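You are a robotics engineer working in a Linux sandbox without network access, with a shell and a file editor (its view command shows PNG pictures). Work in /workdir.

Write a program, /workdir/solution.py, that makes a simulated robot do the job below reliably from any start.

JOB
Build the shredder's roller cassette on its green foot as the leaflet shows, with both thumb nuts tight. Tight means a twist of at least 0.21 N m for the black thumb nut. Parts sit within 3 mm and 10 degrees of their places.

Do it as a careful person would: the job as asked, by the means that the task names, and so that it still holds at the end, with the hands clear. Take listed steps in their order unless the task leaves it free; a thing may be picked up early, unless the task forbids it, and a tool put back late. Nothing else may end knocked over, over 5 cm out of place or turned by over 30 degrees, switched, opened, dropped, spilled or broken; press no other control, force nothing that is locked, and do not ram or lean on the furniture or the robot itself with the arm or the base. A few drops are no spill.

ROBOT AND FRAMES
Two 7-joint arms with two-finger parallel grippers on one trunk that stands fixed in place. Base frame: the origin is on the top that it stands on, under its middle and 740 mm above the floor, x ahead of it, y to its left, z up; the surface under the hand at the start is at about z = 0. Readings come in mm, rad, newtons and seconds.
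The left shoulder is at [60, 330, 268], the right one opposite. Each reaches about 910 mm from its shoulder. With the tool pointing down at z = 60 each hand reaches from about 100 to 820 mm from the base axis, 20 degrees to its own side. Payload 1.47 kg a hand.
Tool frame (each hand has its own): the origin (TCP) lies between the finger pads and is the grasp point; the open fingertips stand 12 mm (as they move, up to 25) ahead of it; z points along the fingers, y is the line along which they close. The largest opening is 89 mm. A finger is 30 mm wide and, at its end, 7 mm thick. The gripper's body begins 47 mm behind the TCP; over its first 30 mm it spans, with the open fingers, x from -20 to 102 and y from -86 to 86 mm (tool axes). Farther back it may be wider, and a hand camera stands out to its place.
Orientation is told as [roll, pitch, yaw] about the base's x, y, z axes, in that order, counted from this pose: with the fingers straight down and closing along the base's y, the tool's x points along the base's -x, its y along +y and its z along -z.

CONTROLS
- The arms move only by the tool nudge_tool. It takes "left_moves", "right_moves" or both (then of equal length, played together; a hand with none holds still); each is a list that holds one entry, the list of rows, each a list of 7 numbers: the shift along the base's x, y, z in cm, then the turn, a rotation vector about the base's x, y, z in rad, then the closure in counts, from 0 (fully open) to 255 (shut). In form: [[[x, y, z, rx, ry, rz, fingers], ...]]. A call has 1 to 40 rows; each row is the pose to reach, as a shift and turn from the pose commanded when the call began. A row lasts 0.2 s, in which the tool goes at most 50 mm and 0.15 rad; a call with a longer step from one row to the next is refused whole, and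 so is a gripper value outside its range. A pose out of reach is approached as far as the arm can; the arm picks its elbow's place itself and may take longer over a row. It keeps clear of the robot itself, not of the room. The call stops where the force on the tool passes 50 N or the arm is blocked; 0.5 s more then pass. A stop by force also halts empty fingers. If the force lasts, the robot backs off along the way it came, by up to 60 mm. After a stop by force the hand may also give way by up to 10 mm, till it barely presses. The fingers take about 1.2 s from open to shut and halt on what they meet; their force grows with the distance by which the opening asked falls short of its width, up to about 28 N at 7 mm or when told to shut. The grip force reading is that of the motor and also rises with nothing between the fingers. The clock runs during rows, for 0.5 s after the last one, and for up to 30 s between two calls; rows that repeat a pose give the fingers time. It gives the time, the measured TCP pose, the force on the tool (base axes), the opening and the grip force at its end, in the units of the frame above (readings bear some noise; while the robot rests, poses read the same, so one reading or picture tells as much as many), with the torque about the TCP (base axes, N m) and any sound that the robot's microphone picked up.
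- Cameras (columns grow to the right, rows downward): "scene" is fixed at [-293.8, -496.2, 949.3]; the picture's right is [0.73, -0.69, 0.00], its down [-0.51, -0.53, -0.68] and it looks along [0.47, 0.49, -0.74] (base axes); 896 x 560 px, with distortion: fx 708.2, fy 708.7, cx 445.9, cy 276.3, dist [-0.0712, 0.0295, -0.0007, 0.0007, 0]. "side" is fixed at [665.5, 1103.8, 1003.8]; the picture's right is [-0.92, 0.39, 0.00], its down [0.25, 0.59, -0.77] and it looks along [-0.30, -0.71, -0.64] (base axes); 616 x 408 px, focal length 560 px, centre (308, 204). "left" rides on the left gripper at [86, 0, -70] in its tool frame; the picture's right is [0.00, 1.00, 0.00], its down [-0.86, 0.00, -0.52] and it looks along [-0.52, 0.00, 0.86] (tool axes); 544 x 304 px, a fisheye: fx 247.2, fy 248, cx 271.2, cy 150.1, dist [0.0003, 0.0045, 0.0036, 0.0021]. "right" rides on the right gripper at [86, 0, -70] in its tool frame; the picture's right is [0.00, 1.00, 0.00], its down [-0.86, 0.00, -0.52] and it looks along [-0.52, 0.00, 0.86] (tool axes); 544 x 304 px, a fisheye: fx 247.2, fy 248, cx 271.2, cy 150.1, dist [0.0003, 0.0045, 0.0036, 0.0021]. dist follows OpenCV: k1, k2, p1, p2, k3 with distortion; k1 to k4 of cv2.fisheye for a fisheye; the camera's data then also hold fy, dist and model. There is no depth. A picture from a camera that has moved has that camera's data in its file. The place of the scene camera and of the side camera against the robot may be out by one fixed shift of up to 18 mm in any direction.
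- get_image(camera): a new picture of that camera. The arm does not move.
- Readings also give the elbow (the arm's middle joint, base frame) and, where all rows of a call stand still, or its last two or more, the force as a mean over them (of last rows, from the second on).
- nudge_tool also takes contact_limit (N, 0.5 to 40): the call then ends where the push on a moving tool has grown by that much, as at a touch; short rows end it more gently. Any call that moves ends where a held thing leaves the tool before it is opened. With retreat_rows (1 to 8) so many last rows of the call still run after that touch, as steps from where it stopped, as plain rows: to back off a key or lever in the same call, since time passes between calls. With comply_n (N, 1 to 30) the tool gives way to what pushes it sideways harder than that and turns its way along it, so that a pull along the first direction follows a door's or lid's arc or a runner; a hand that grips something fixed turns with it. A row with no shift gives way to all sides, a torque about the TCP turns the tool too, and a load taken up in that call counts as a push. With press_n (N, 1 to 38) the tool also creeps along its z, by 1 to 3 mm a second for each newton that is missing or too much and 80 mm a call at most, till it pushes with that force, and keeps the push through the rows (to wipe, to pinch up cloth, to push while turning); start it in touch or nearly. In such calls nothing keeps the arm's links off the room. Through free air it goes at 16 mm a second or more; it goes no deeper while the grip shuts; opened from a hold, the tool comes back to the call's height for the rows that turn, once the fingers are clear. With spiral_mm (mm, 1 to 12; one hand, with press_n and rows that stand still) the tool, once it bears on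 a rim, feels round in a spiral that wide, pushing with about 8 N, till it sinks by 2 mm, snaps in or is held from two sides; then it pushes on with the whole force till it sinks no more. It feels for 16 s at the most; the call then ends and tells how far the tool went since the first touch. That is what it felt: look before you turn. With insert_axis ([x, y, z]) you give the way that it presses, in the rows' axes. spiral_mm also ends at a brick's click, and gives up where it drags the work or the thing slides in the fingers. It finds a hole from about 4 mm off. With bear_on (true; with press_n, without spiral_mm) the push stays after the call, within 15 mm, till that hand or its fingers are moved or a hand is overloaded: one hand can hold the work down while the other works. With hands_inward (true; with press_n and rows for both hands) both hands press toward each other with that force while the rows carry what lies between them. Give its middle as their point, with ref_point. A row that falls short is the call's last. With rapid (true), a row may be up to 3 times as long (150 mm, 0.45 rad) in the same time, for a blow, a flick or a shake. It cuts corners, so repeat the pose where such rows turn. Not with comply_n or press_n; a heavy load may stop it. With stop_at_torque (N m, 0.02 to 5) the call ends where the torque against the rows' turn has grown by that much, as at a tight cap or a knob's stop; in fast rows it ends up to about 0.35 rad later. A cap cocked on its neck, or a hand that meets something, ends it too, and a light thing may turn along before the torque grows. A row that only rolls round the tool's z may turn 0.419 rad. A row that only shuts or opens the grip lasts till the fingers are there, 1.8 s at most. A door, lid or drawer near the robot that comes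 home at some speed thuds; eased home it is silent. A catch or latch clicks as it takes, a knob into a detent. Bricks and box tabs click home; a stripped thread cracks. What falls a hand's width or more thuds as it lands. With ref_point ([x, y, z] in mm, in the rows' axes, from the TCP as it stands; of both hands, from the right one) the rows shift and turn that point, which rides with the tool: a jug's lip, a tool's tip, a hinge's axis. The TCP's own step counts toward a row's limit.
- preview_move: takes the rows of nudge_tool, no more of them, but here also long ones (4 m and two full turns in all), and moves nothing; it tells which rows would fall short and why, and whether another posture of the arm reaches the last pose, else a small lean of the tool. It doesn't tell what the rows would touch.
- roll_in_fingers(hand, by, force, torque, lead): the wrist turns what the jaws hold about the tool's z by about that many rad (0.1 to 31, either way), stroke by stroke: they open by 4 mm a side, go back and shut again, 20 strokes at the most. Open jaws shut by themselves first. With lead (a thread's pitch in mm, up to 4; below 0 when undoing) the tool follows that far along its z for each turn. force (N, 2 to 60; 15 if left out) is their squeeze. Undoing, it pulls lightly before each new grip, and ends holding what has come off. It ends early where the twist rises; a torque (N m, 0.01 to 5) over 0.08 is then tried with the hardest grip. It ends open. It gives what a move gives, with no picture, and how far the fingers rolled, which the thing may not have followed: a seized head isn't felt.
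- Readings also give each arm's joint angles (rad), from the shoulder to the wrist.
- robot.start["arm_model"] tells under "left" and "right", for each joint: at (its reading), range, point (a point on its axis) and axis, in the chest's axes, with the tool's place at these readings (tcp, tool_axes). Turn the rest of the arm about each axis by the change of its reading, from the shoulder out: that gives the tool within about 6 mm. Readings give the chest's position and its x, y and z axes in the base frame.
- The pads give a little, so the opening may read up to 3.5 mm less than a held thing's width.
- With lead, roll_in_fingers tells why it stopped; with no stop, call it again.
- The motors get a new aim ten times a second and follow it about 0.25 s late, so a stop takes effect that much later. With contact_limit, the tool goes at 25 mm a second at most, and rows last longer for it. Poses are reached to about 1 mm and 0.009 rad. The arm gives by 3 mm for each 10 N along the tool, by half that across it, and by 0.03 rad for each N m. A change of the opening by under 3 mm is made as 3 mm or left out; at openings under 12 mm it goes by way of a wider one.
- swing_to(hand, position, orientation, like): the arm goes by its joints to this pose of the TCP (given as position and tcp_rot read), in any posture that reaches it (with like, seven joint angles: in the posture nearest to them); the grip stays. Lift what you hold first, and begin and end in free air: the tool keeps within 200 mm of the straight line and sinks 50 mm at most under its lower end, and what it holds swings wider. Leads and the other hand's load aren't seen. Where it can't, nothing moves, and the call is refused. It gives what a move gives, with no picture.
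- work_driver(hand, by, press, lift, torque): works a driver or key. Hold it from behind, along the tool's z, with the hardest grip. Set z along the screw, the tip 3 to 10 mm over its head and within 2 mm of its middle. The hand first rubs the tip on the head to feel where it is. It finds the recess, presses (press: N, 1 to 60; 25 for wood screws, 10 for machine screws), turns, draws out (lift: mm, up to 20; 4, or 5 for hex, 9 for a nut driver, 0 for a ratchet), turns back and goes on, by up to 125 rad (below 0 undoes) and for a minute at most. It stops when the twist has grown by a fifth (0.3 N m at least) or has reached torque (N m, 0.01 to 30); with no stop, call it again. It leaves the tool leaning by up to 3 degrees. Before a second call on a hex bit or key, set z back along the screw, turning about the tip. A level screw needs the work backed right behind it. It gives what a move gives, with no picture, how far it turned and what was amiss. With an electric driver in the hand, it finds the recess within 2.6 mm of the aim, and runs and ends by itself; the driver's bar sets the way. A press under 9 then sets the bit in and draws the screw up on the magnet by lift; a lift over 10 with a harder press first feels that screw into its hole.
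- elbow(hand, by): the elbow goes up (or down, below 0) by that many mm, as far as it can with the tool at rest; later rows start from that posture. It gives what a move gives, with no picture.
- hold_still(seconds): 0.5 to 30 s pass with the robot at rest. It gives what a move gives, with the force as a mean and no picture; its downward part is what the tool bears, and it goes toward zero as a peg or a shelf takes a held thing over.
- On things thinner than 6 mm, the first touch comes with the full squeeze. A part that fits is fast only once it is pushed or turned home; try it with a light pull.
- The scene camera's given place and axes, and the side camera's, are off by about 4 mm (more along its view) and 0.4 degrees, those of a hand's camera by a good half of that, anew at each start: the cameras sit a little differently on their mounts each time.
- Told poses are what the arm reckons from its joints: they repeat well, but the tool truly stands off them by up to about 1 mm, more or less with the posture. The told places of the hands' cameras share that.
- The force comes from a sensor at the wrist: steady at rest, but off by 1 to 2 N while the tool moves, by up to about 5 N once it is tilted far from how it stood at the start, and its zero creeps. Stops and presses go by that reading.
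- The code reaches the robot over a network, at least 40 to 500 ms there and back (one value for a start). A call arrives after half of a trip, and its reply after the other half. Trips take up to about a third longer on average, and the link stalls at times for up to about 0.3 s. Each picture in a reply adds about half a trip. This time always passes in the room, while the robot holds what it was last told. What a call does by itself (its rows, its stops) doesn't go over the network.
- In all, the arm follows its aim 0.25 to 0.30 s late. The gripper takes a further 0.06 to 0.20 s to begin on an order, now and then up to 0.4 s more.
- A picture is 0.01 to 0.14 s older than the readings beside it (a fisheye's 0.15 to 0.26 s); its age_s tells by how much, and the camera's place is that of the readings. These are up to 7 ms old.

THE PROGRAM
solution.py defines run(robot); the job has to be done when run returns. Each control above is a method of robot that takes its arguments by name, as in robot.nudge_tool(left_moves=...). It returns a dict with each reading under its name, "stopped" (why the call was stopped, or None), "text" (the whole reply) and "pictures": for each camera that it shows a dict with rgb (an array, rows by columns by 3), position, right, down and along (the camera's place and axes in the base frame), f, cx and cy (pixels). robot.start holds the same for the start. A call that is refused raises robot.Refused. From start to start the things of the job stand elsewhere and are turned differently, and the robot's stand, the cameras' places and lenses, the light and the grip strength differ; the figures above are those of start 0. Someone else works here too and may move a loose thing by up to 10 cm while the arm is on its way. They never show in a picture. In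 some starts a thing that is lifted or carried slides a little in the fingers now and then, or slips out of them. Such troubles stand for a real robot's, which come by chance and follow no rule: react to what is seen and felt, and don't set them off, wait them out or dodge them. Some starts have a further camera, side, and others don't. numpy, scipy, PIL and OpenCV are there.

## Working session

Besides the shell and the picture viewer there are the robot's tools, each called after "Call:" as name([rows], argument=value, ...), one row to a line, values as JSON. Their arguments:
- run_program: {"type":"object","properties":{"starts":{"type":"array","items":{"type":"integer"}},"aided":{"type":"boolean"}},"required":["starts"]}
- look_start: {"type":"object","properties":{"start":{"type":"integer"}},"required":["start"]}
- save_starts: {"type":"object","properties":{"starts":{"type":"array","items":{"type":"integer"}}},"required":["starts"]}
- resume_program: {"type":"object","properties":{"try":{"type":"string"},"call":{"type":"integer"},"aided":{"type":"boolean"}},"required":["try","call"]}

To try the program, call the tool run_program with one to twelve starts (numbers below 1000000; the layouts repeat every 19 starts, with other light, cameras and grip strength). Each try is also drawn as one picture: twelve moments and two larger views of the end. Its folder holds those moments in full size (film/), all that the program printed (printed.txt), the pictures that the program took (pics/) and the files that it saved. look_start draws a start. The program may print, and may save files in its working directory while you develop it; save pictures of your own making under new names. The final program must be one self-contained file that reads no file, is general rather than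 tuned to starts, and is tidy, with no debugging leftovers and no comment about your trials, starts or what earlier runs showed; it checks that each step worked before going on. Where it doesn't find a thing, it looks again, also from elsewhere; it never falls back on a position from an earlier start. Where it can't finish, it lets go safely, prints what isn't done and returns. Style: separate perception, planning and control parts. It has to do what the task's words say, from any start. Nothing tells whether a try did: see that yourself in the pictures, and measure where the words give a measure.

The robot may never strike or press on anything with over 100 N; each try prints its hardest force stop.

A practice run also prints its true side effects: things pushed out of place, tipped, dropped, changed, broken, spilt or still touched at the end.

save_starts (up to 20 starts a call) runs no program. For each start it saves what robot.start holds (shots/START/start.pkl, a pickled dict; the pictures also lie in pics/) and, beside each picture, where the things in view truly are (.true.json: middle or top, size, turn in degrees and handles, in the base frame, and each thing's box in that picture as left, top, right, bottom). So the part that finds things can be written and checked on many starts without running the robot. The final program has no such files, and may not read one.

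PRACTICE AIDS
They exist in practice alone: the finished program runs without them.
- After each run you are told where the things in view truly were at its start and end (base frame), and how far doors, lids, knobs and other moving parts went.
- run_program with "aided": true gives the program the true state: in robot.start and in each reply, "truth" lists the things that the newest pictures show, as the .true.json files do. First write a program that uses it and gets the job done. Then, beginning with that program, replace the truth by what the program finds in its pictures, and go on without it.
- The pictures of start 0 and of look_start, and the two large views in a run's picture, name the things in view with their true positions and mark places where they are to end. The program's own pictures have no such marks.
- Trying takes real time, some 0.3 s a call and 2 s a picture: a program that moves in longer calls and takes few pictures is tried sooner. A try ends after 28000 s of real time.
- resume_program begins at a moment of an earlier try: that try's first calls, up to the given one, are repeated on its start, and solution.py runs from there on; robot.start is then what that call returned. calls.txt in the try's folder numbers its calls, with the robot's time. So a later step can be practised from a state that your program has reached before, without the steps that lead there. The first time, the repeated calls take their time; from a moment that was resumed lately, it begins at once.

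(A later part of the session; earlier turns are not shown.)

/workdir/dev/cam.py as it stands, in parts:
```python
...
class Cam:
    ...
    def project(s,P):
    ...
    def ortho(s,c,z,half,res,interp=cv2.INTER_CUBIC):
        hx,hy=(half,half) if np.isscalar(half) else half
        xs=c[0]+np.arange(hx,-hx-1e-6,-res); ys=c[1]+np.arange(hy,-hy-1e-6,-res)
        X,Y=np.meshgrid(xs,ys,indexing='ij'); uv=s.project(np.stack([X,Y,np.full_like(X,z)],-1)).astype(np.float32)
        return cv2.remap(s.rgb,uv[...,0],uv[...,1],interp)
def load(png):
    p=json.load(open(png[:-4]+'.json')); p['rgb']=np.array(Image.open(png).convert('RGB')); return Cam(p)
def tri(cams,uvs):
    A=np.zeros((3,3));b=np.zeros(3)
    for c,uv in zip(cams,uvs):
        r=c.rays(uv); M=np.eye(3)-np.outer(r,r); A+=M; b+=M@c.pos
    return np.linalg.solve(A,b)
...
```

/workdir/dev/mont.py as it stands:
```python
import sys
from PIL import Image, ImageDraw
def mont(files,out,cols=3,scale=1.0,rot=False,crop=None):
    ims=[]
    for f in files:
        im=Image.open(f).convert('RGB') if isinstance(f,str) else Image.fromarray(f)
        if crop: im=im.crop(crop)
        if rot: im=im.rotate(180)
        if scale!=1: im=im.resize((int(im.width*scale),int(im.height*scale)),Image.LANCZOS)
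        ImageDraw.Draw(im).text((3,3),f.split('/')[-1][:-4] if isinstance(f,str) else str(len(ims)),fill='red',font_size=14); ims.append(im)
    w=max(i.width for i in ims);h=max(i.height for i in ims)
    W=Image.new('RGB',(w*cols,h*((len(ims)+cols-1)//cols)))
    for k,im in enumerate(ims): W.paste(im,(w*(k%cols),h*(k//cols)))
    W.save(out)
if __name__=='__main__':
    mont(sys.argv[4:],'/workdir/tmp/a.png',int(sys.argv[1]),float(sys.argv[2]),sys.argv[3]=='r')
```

View /workdir/tmp/b.png

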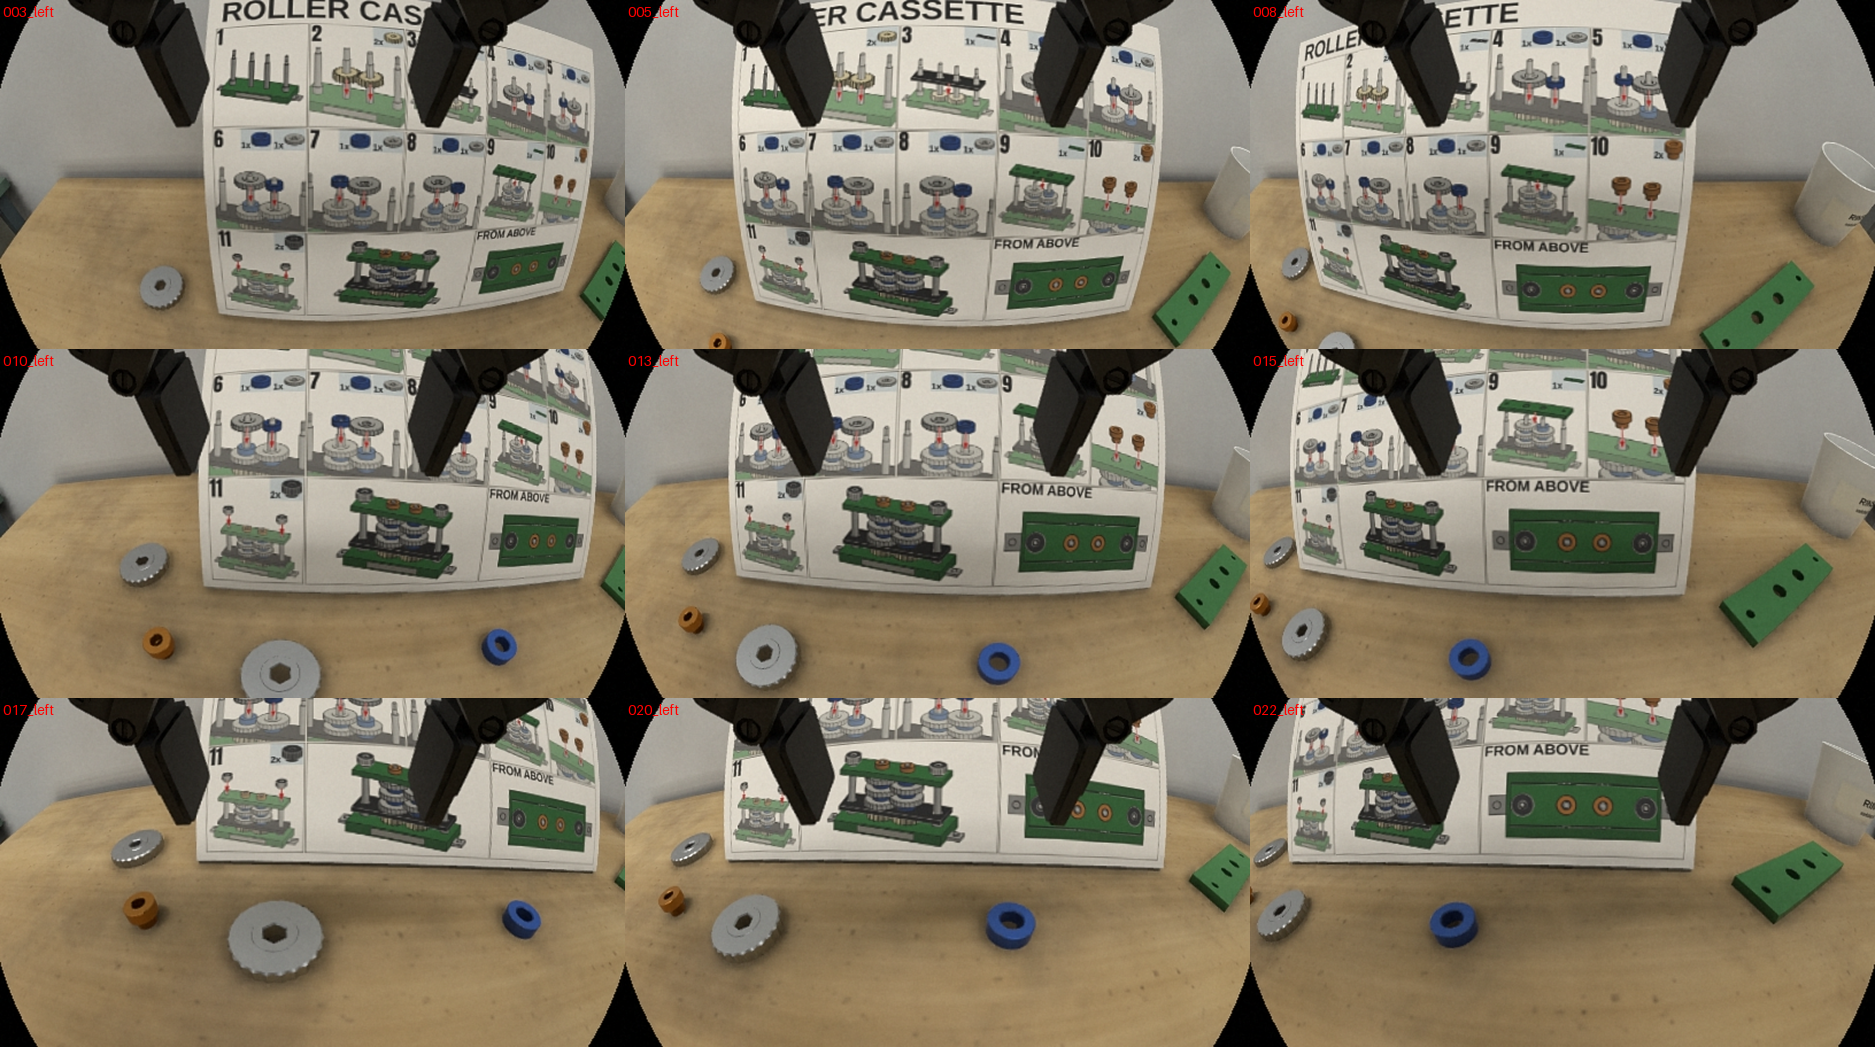

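View /workdir/tmp/a.png

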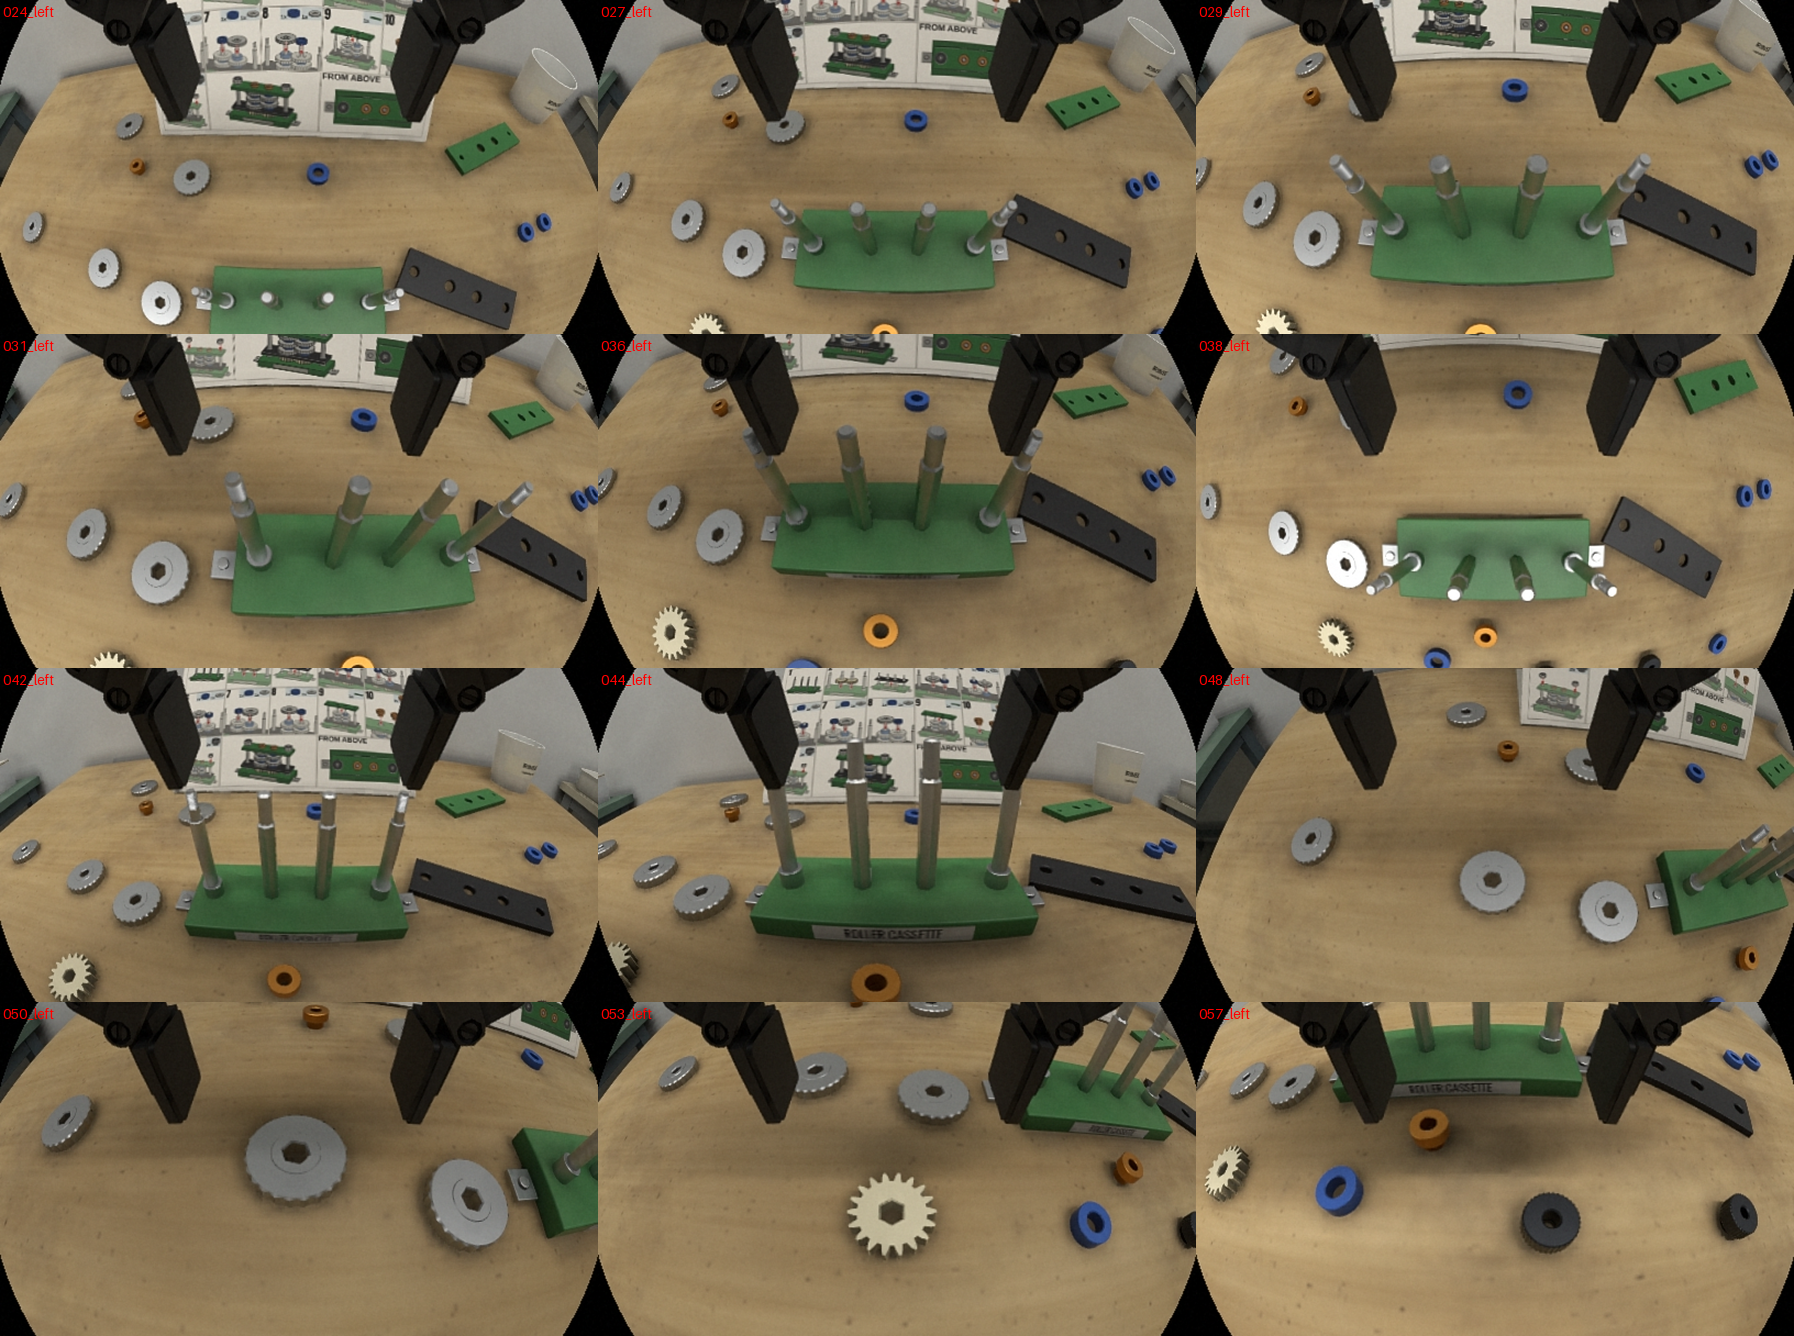

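```bash
cd /workdir; P=runs/002_start0/pics; python3 dev/mont.py 1 3.2 r $P/044_left.png $P/031_left.png
```

```text
(no output)
```

View /workdir/tmp/a.png

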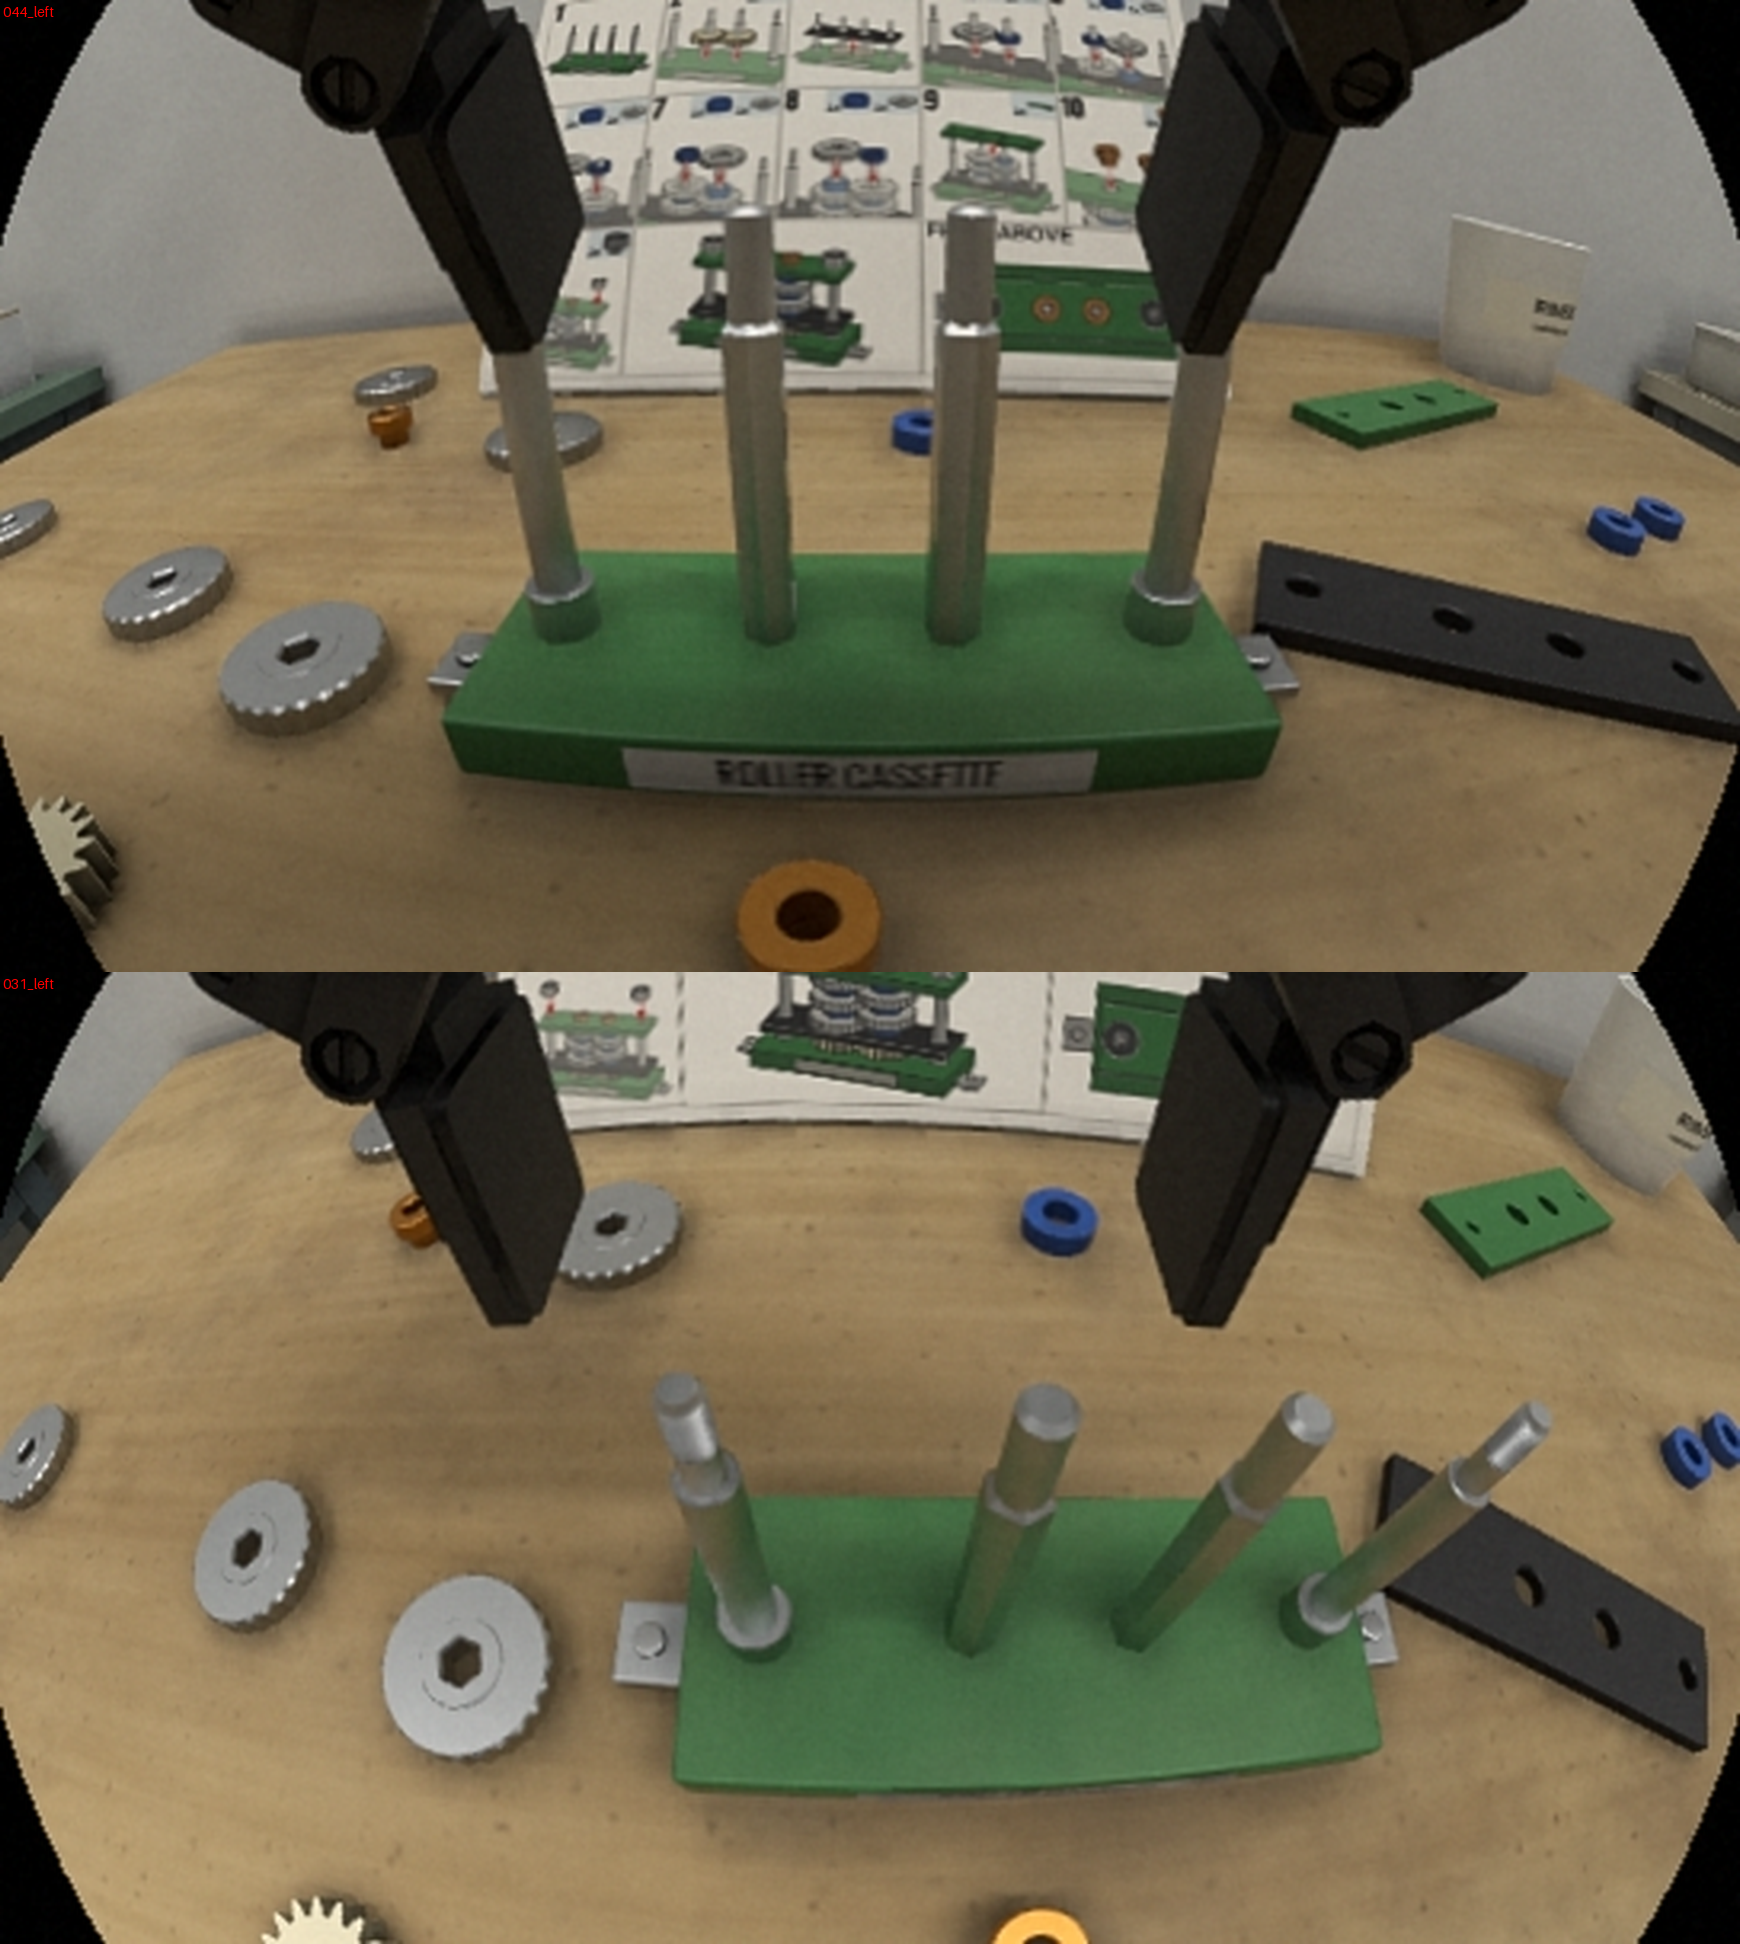

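```bash
cd /workdir/dev; python3 -c "
from cam import *
P='../runs/002_start0/pics/'
C={k:load(P+'%03d_left.png'%k) for k in (24,27,29,31,34,36,38,42,44)}
def u(x,y,o=0): return (543-(x/3.2-.5+.16),303-((y-o)/3.2-.5+.16))
for n,a,b in (('tipL',(748,212),(1047,1412)),('tipR',(971,210),(1308,1418))):
    print(n,tri([C[44],C[31]],[u(*a),u(*b,972)]))
ims=[]
for k in (44,36):
    c=C[k]
    ys=np.arange(110,-110,-0.125); zs=np.arange(130,0,-0.125)
    Z,Y=np.meshgrid(zs,ys,indexing='ij'); uv=c.project(np.stack([np.full_like(Y,349),Y,Z],-1)).astype(np.float32)
    im=cv2.remap(c.rgb,uv[...,0],uv[...,1],cv2.INTER_CUBIC)
    for z in range(10,130,10):
        r=int((130-z)*8); cv2.line(im,(0,r),(1760,r),(255,0,0),1); cv2.putText(im,str(z),(2,r),0,0.6,(255,0,0),2)
    for y in range(-100,101,10):
        r=int((110-y)*8); cv2.line(im,(r,0),(r,20),(255,0,0),1); cv2.putText(im,str(y),(r-10,38),0,0.5,(255,0,0),1)
    ims.append(im)
Image.fromarray(ims[0]).save('../tmp/a.png')
from mont import mont
mont([C[k].ortho((349,0),16,(20,45),0.1) for k in (27,29,31,34,38,36)],'../tmp/b.png',2)
"

```

```text
tipL [328.23976107  24.78117011 117.67963772]
tipR [328.19521575 -19.07592537 117.84519298]
```

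View /workdir/tmp/a.png

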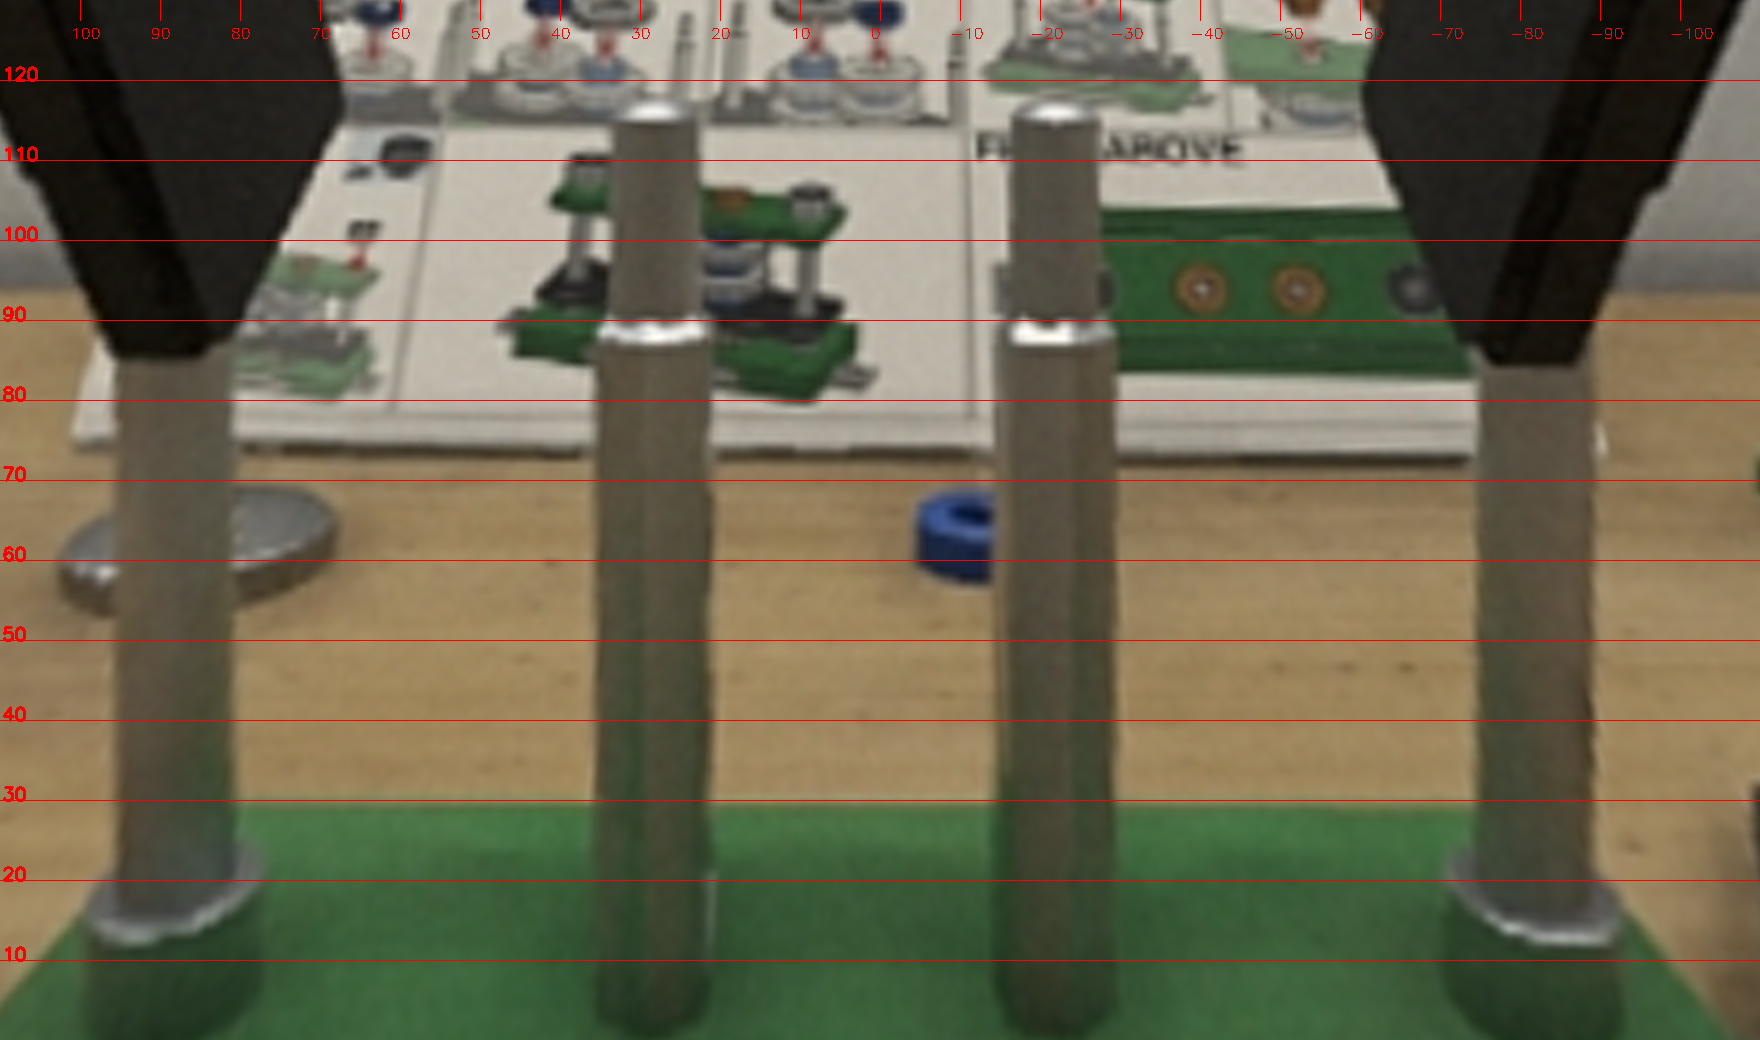

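View /workdir/tmp/b.png

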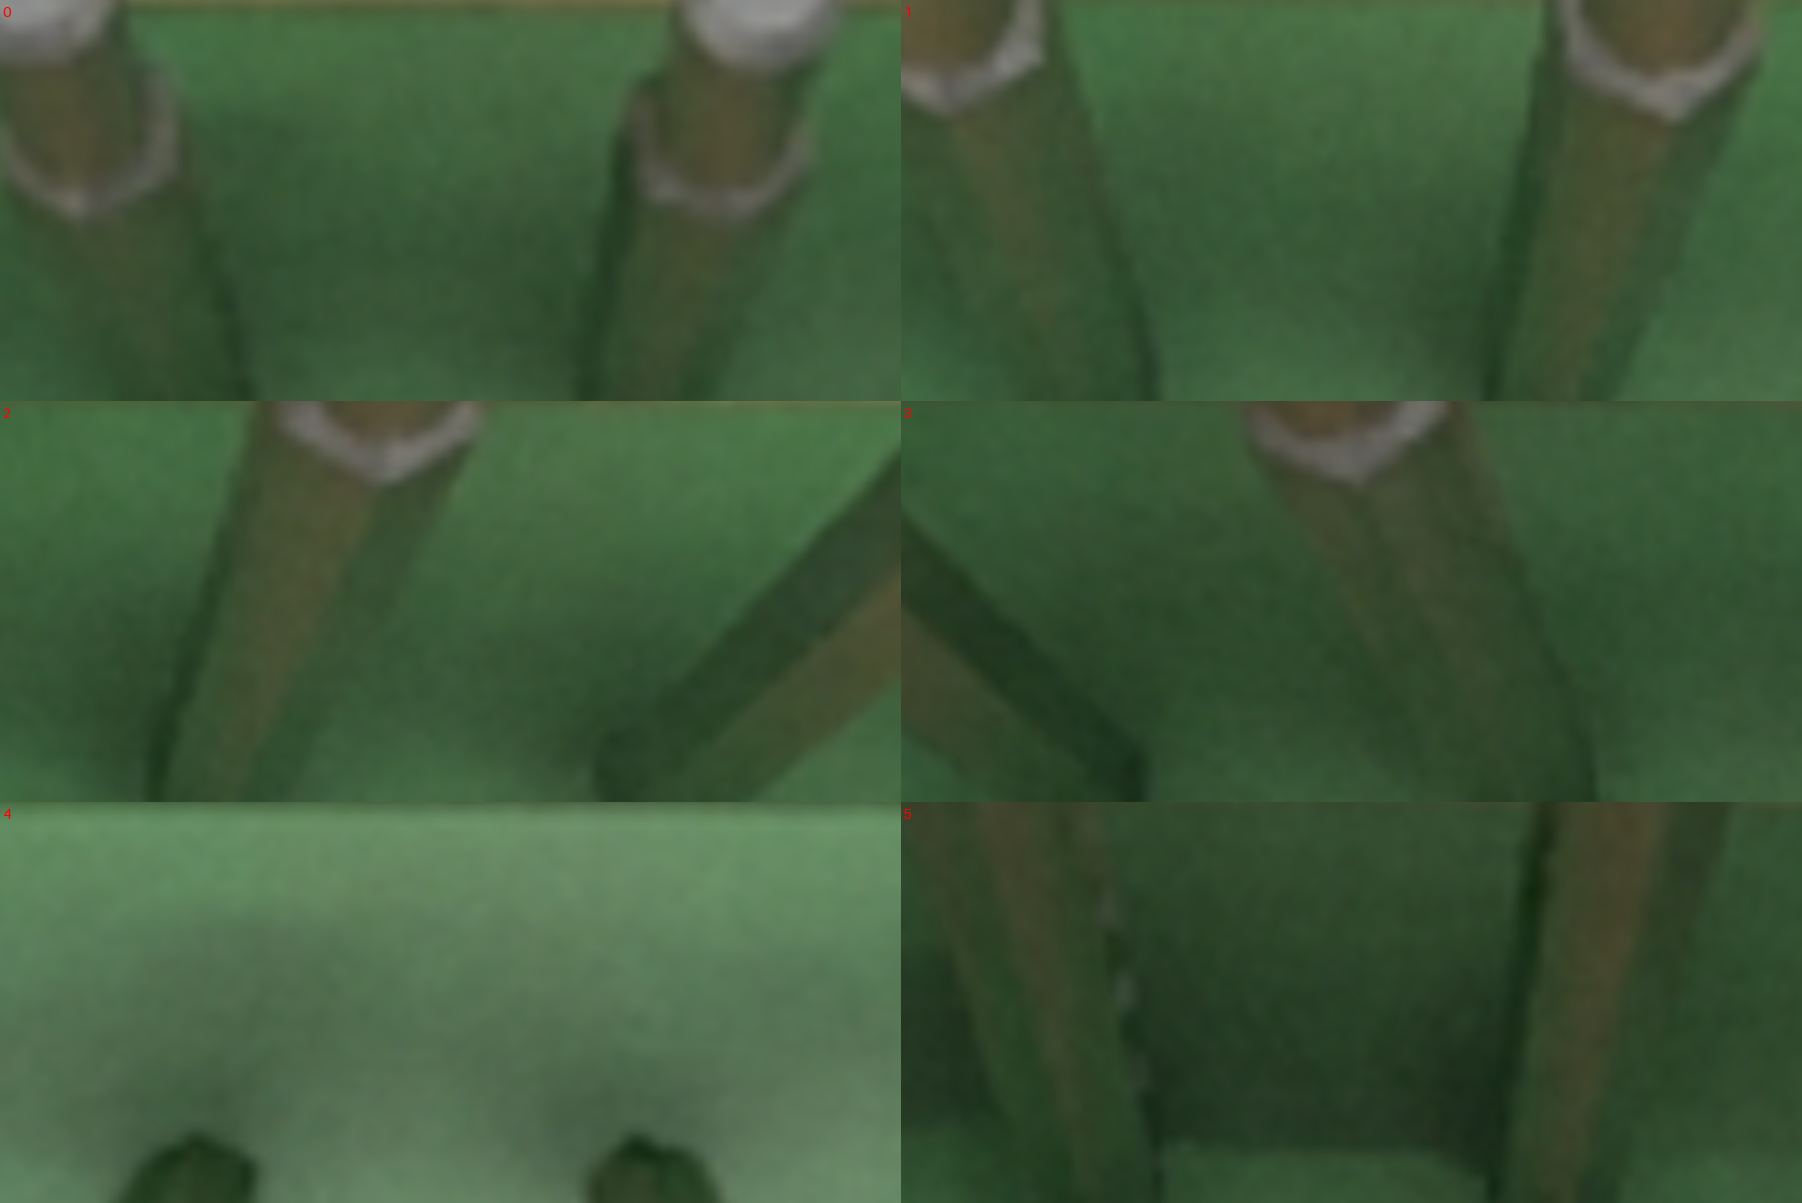

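```bash
cd /workdir/dev; python3 -c "
from cam import *
P='../runs/002_start0/pics/'
C={k:load(P+'%03d_left.png'%k) for k in (24,27,29,31,34,36,38,42,44)}
ims=[]
for k in (44,42):
    c=C[k]
    ys=np.arange(100,-100,-0.2); zs=np.arange(130,0,-0.2)
    Z,Y=np.meshgrid(zs,ys,indexing='ij'); uv=c.project(np.stack([np.full_like(Y,328.2),Y,Z],-1)).astype(np.float32)
    im=cv2.remap(c.rgb,uv[...,0],uv[...,1],cv2.INTER_CUBIC)
    for z in range(10,130,10):
        r=int((130-z)*5); cv2.line(im,(0,r),(1760,r),(255,0,0),1); cv2.putText(im,str(z),(2,r),0,0.6,(255,0,0),2)
    for y in range(-90,101,10):
        r=int((100-y)*5); cv2.line(im,(r,0),(r,20),(255,0,0),1); cv2.putText(im,str(y),(r-10,38),0,0.5,(255,0,0),1)
    ims.append(im)
Image.fromarray(np.hstack(ims)).save('../tmp/a.png')
from mont import mont
mont([C[k].ortho((328.2,2.8),z,(12,35),0.12) for k,z in ((29,95),(31,95),(34,95),(38,95),(38,18),(31,18))],'../tmp/b.png',3)
"

```

```text
(no output)
```

View /workdir/tmp/a.png

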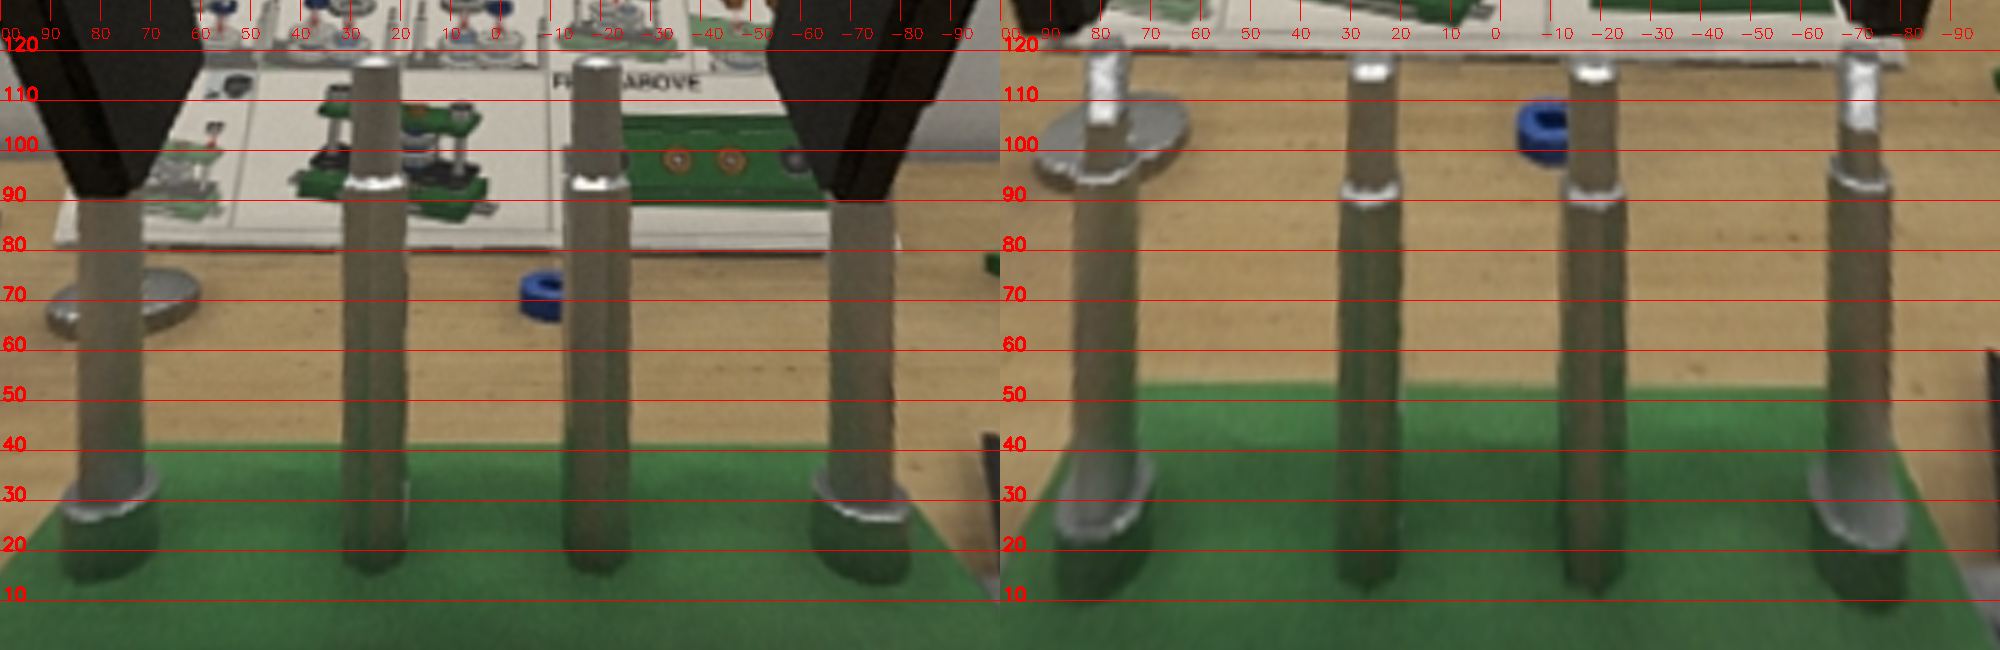

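View /workdir/tmp/b.png

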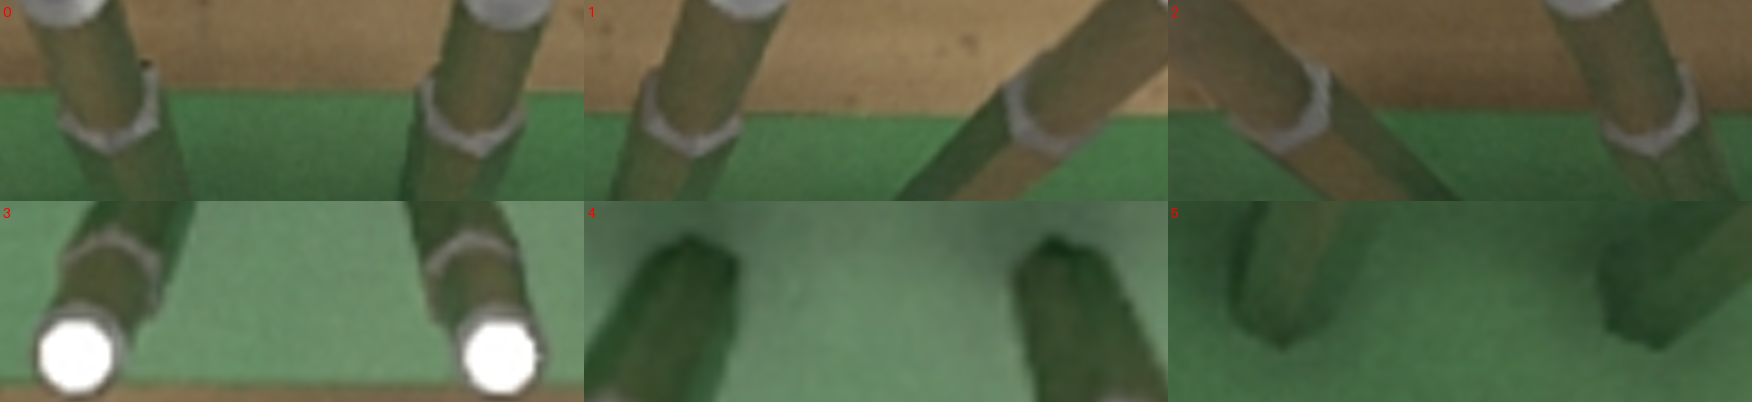

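```bash
cd /workdir/dev; python3 -c "
from cam import *
P='../runs/002_start0/pics/'
C={k:load(P+'%03d_left.png'%k) for k in (10,15,17,20,22,29,48,50,53,55,57)}
from mont import mont
def o(k,c,z):
    im=C[k].ortho(c,z,30,0.125)
    for r in range(5,30,5): cv2.circle(im,(240,240),r*8,(255,0,0),1) if r in (5,10,15,25) else None
    return im
mont([o(53,(221,192),12),o(50,(348,259),11),o(57,(209,62),11),o(55,(248,8),18),o(57,(190,-57),14),o(17,(503,242),18),o(57,(248,8),18),o(55,(190,-57),14)],'../tmp/b.png',4)
mont([C[22].ortho((555,-322),10,100,0.25),C[29].ortho((328,-205),8,100,0.25)],'../tmp/a.png',2)
"

```

```text
(no output)
```

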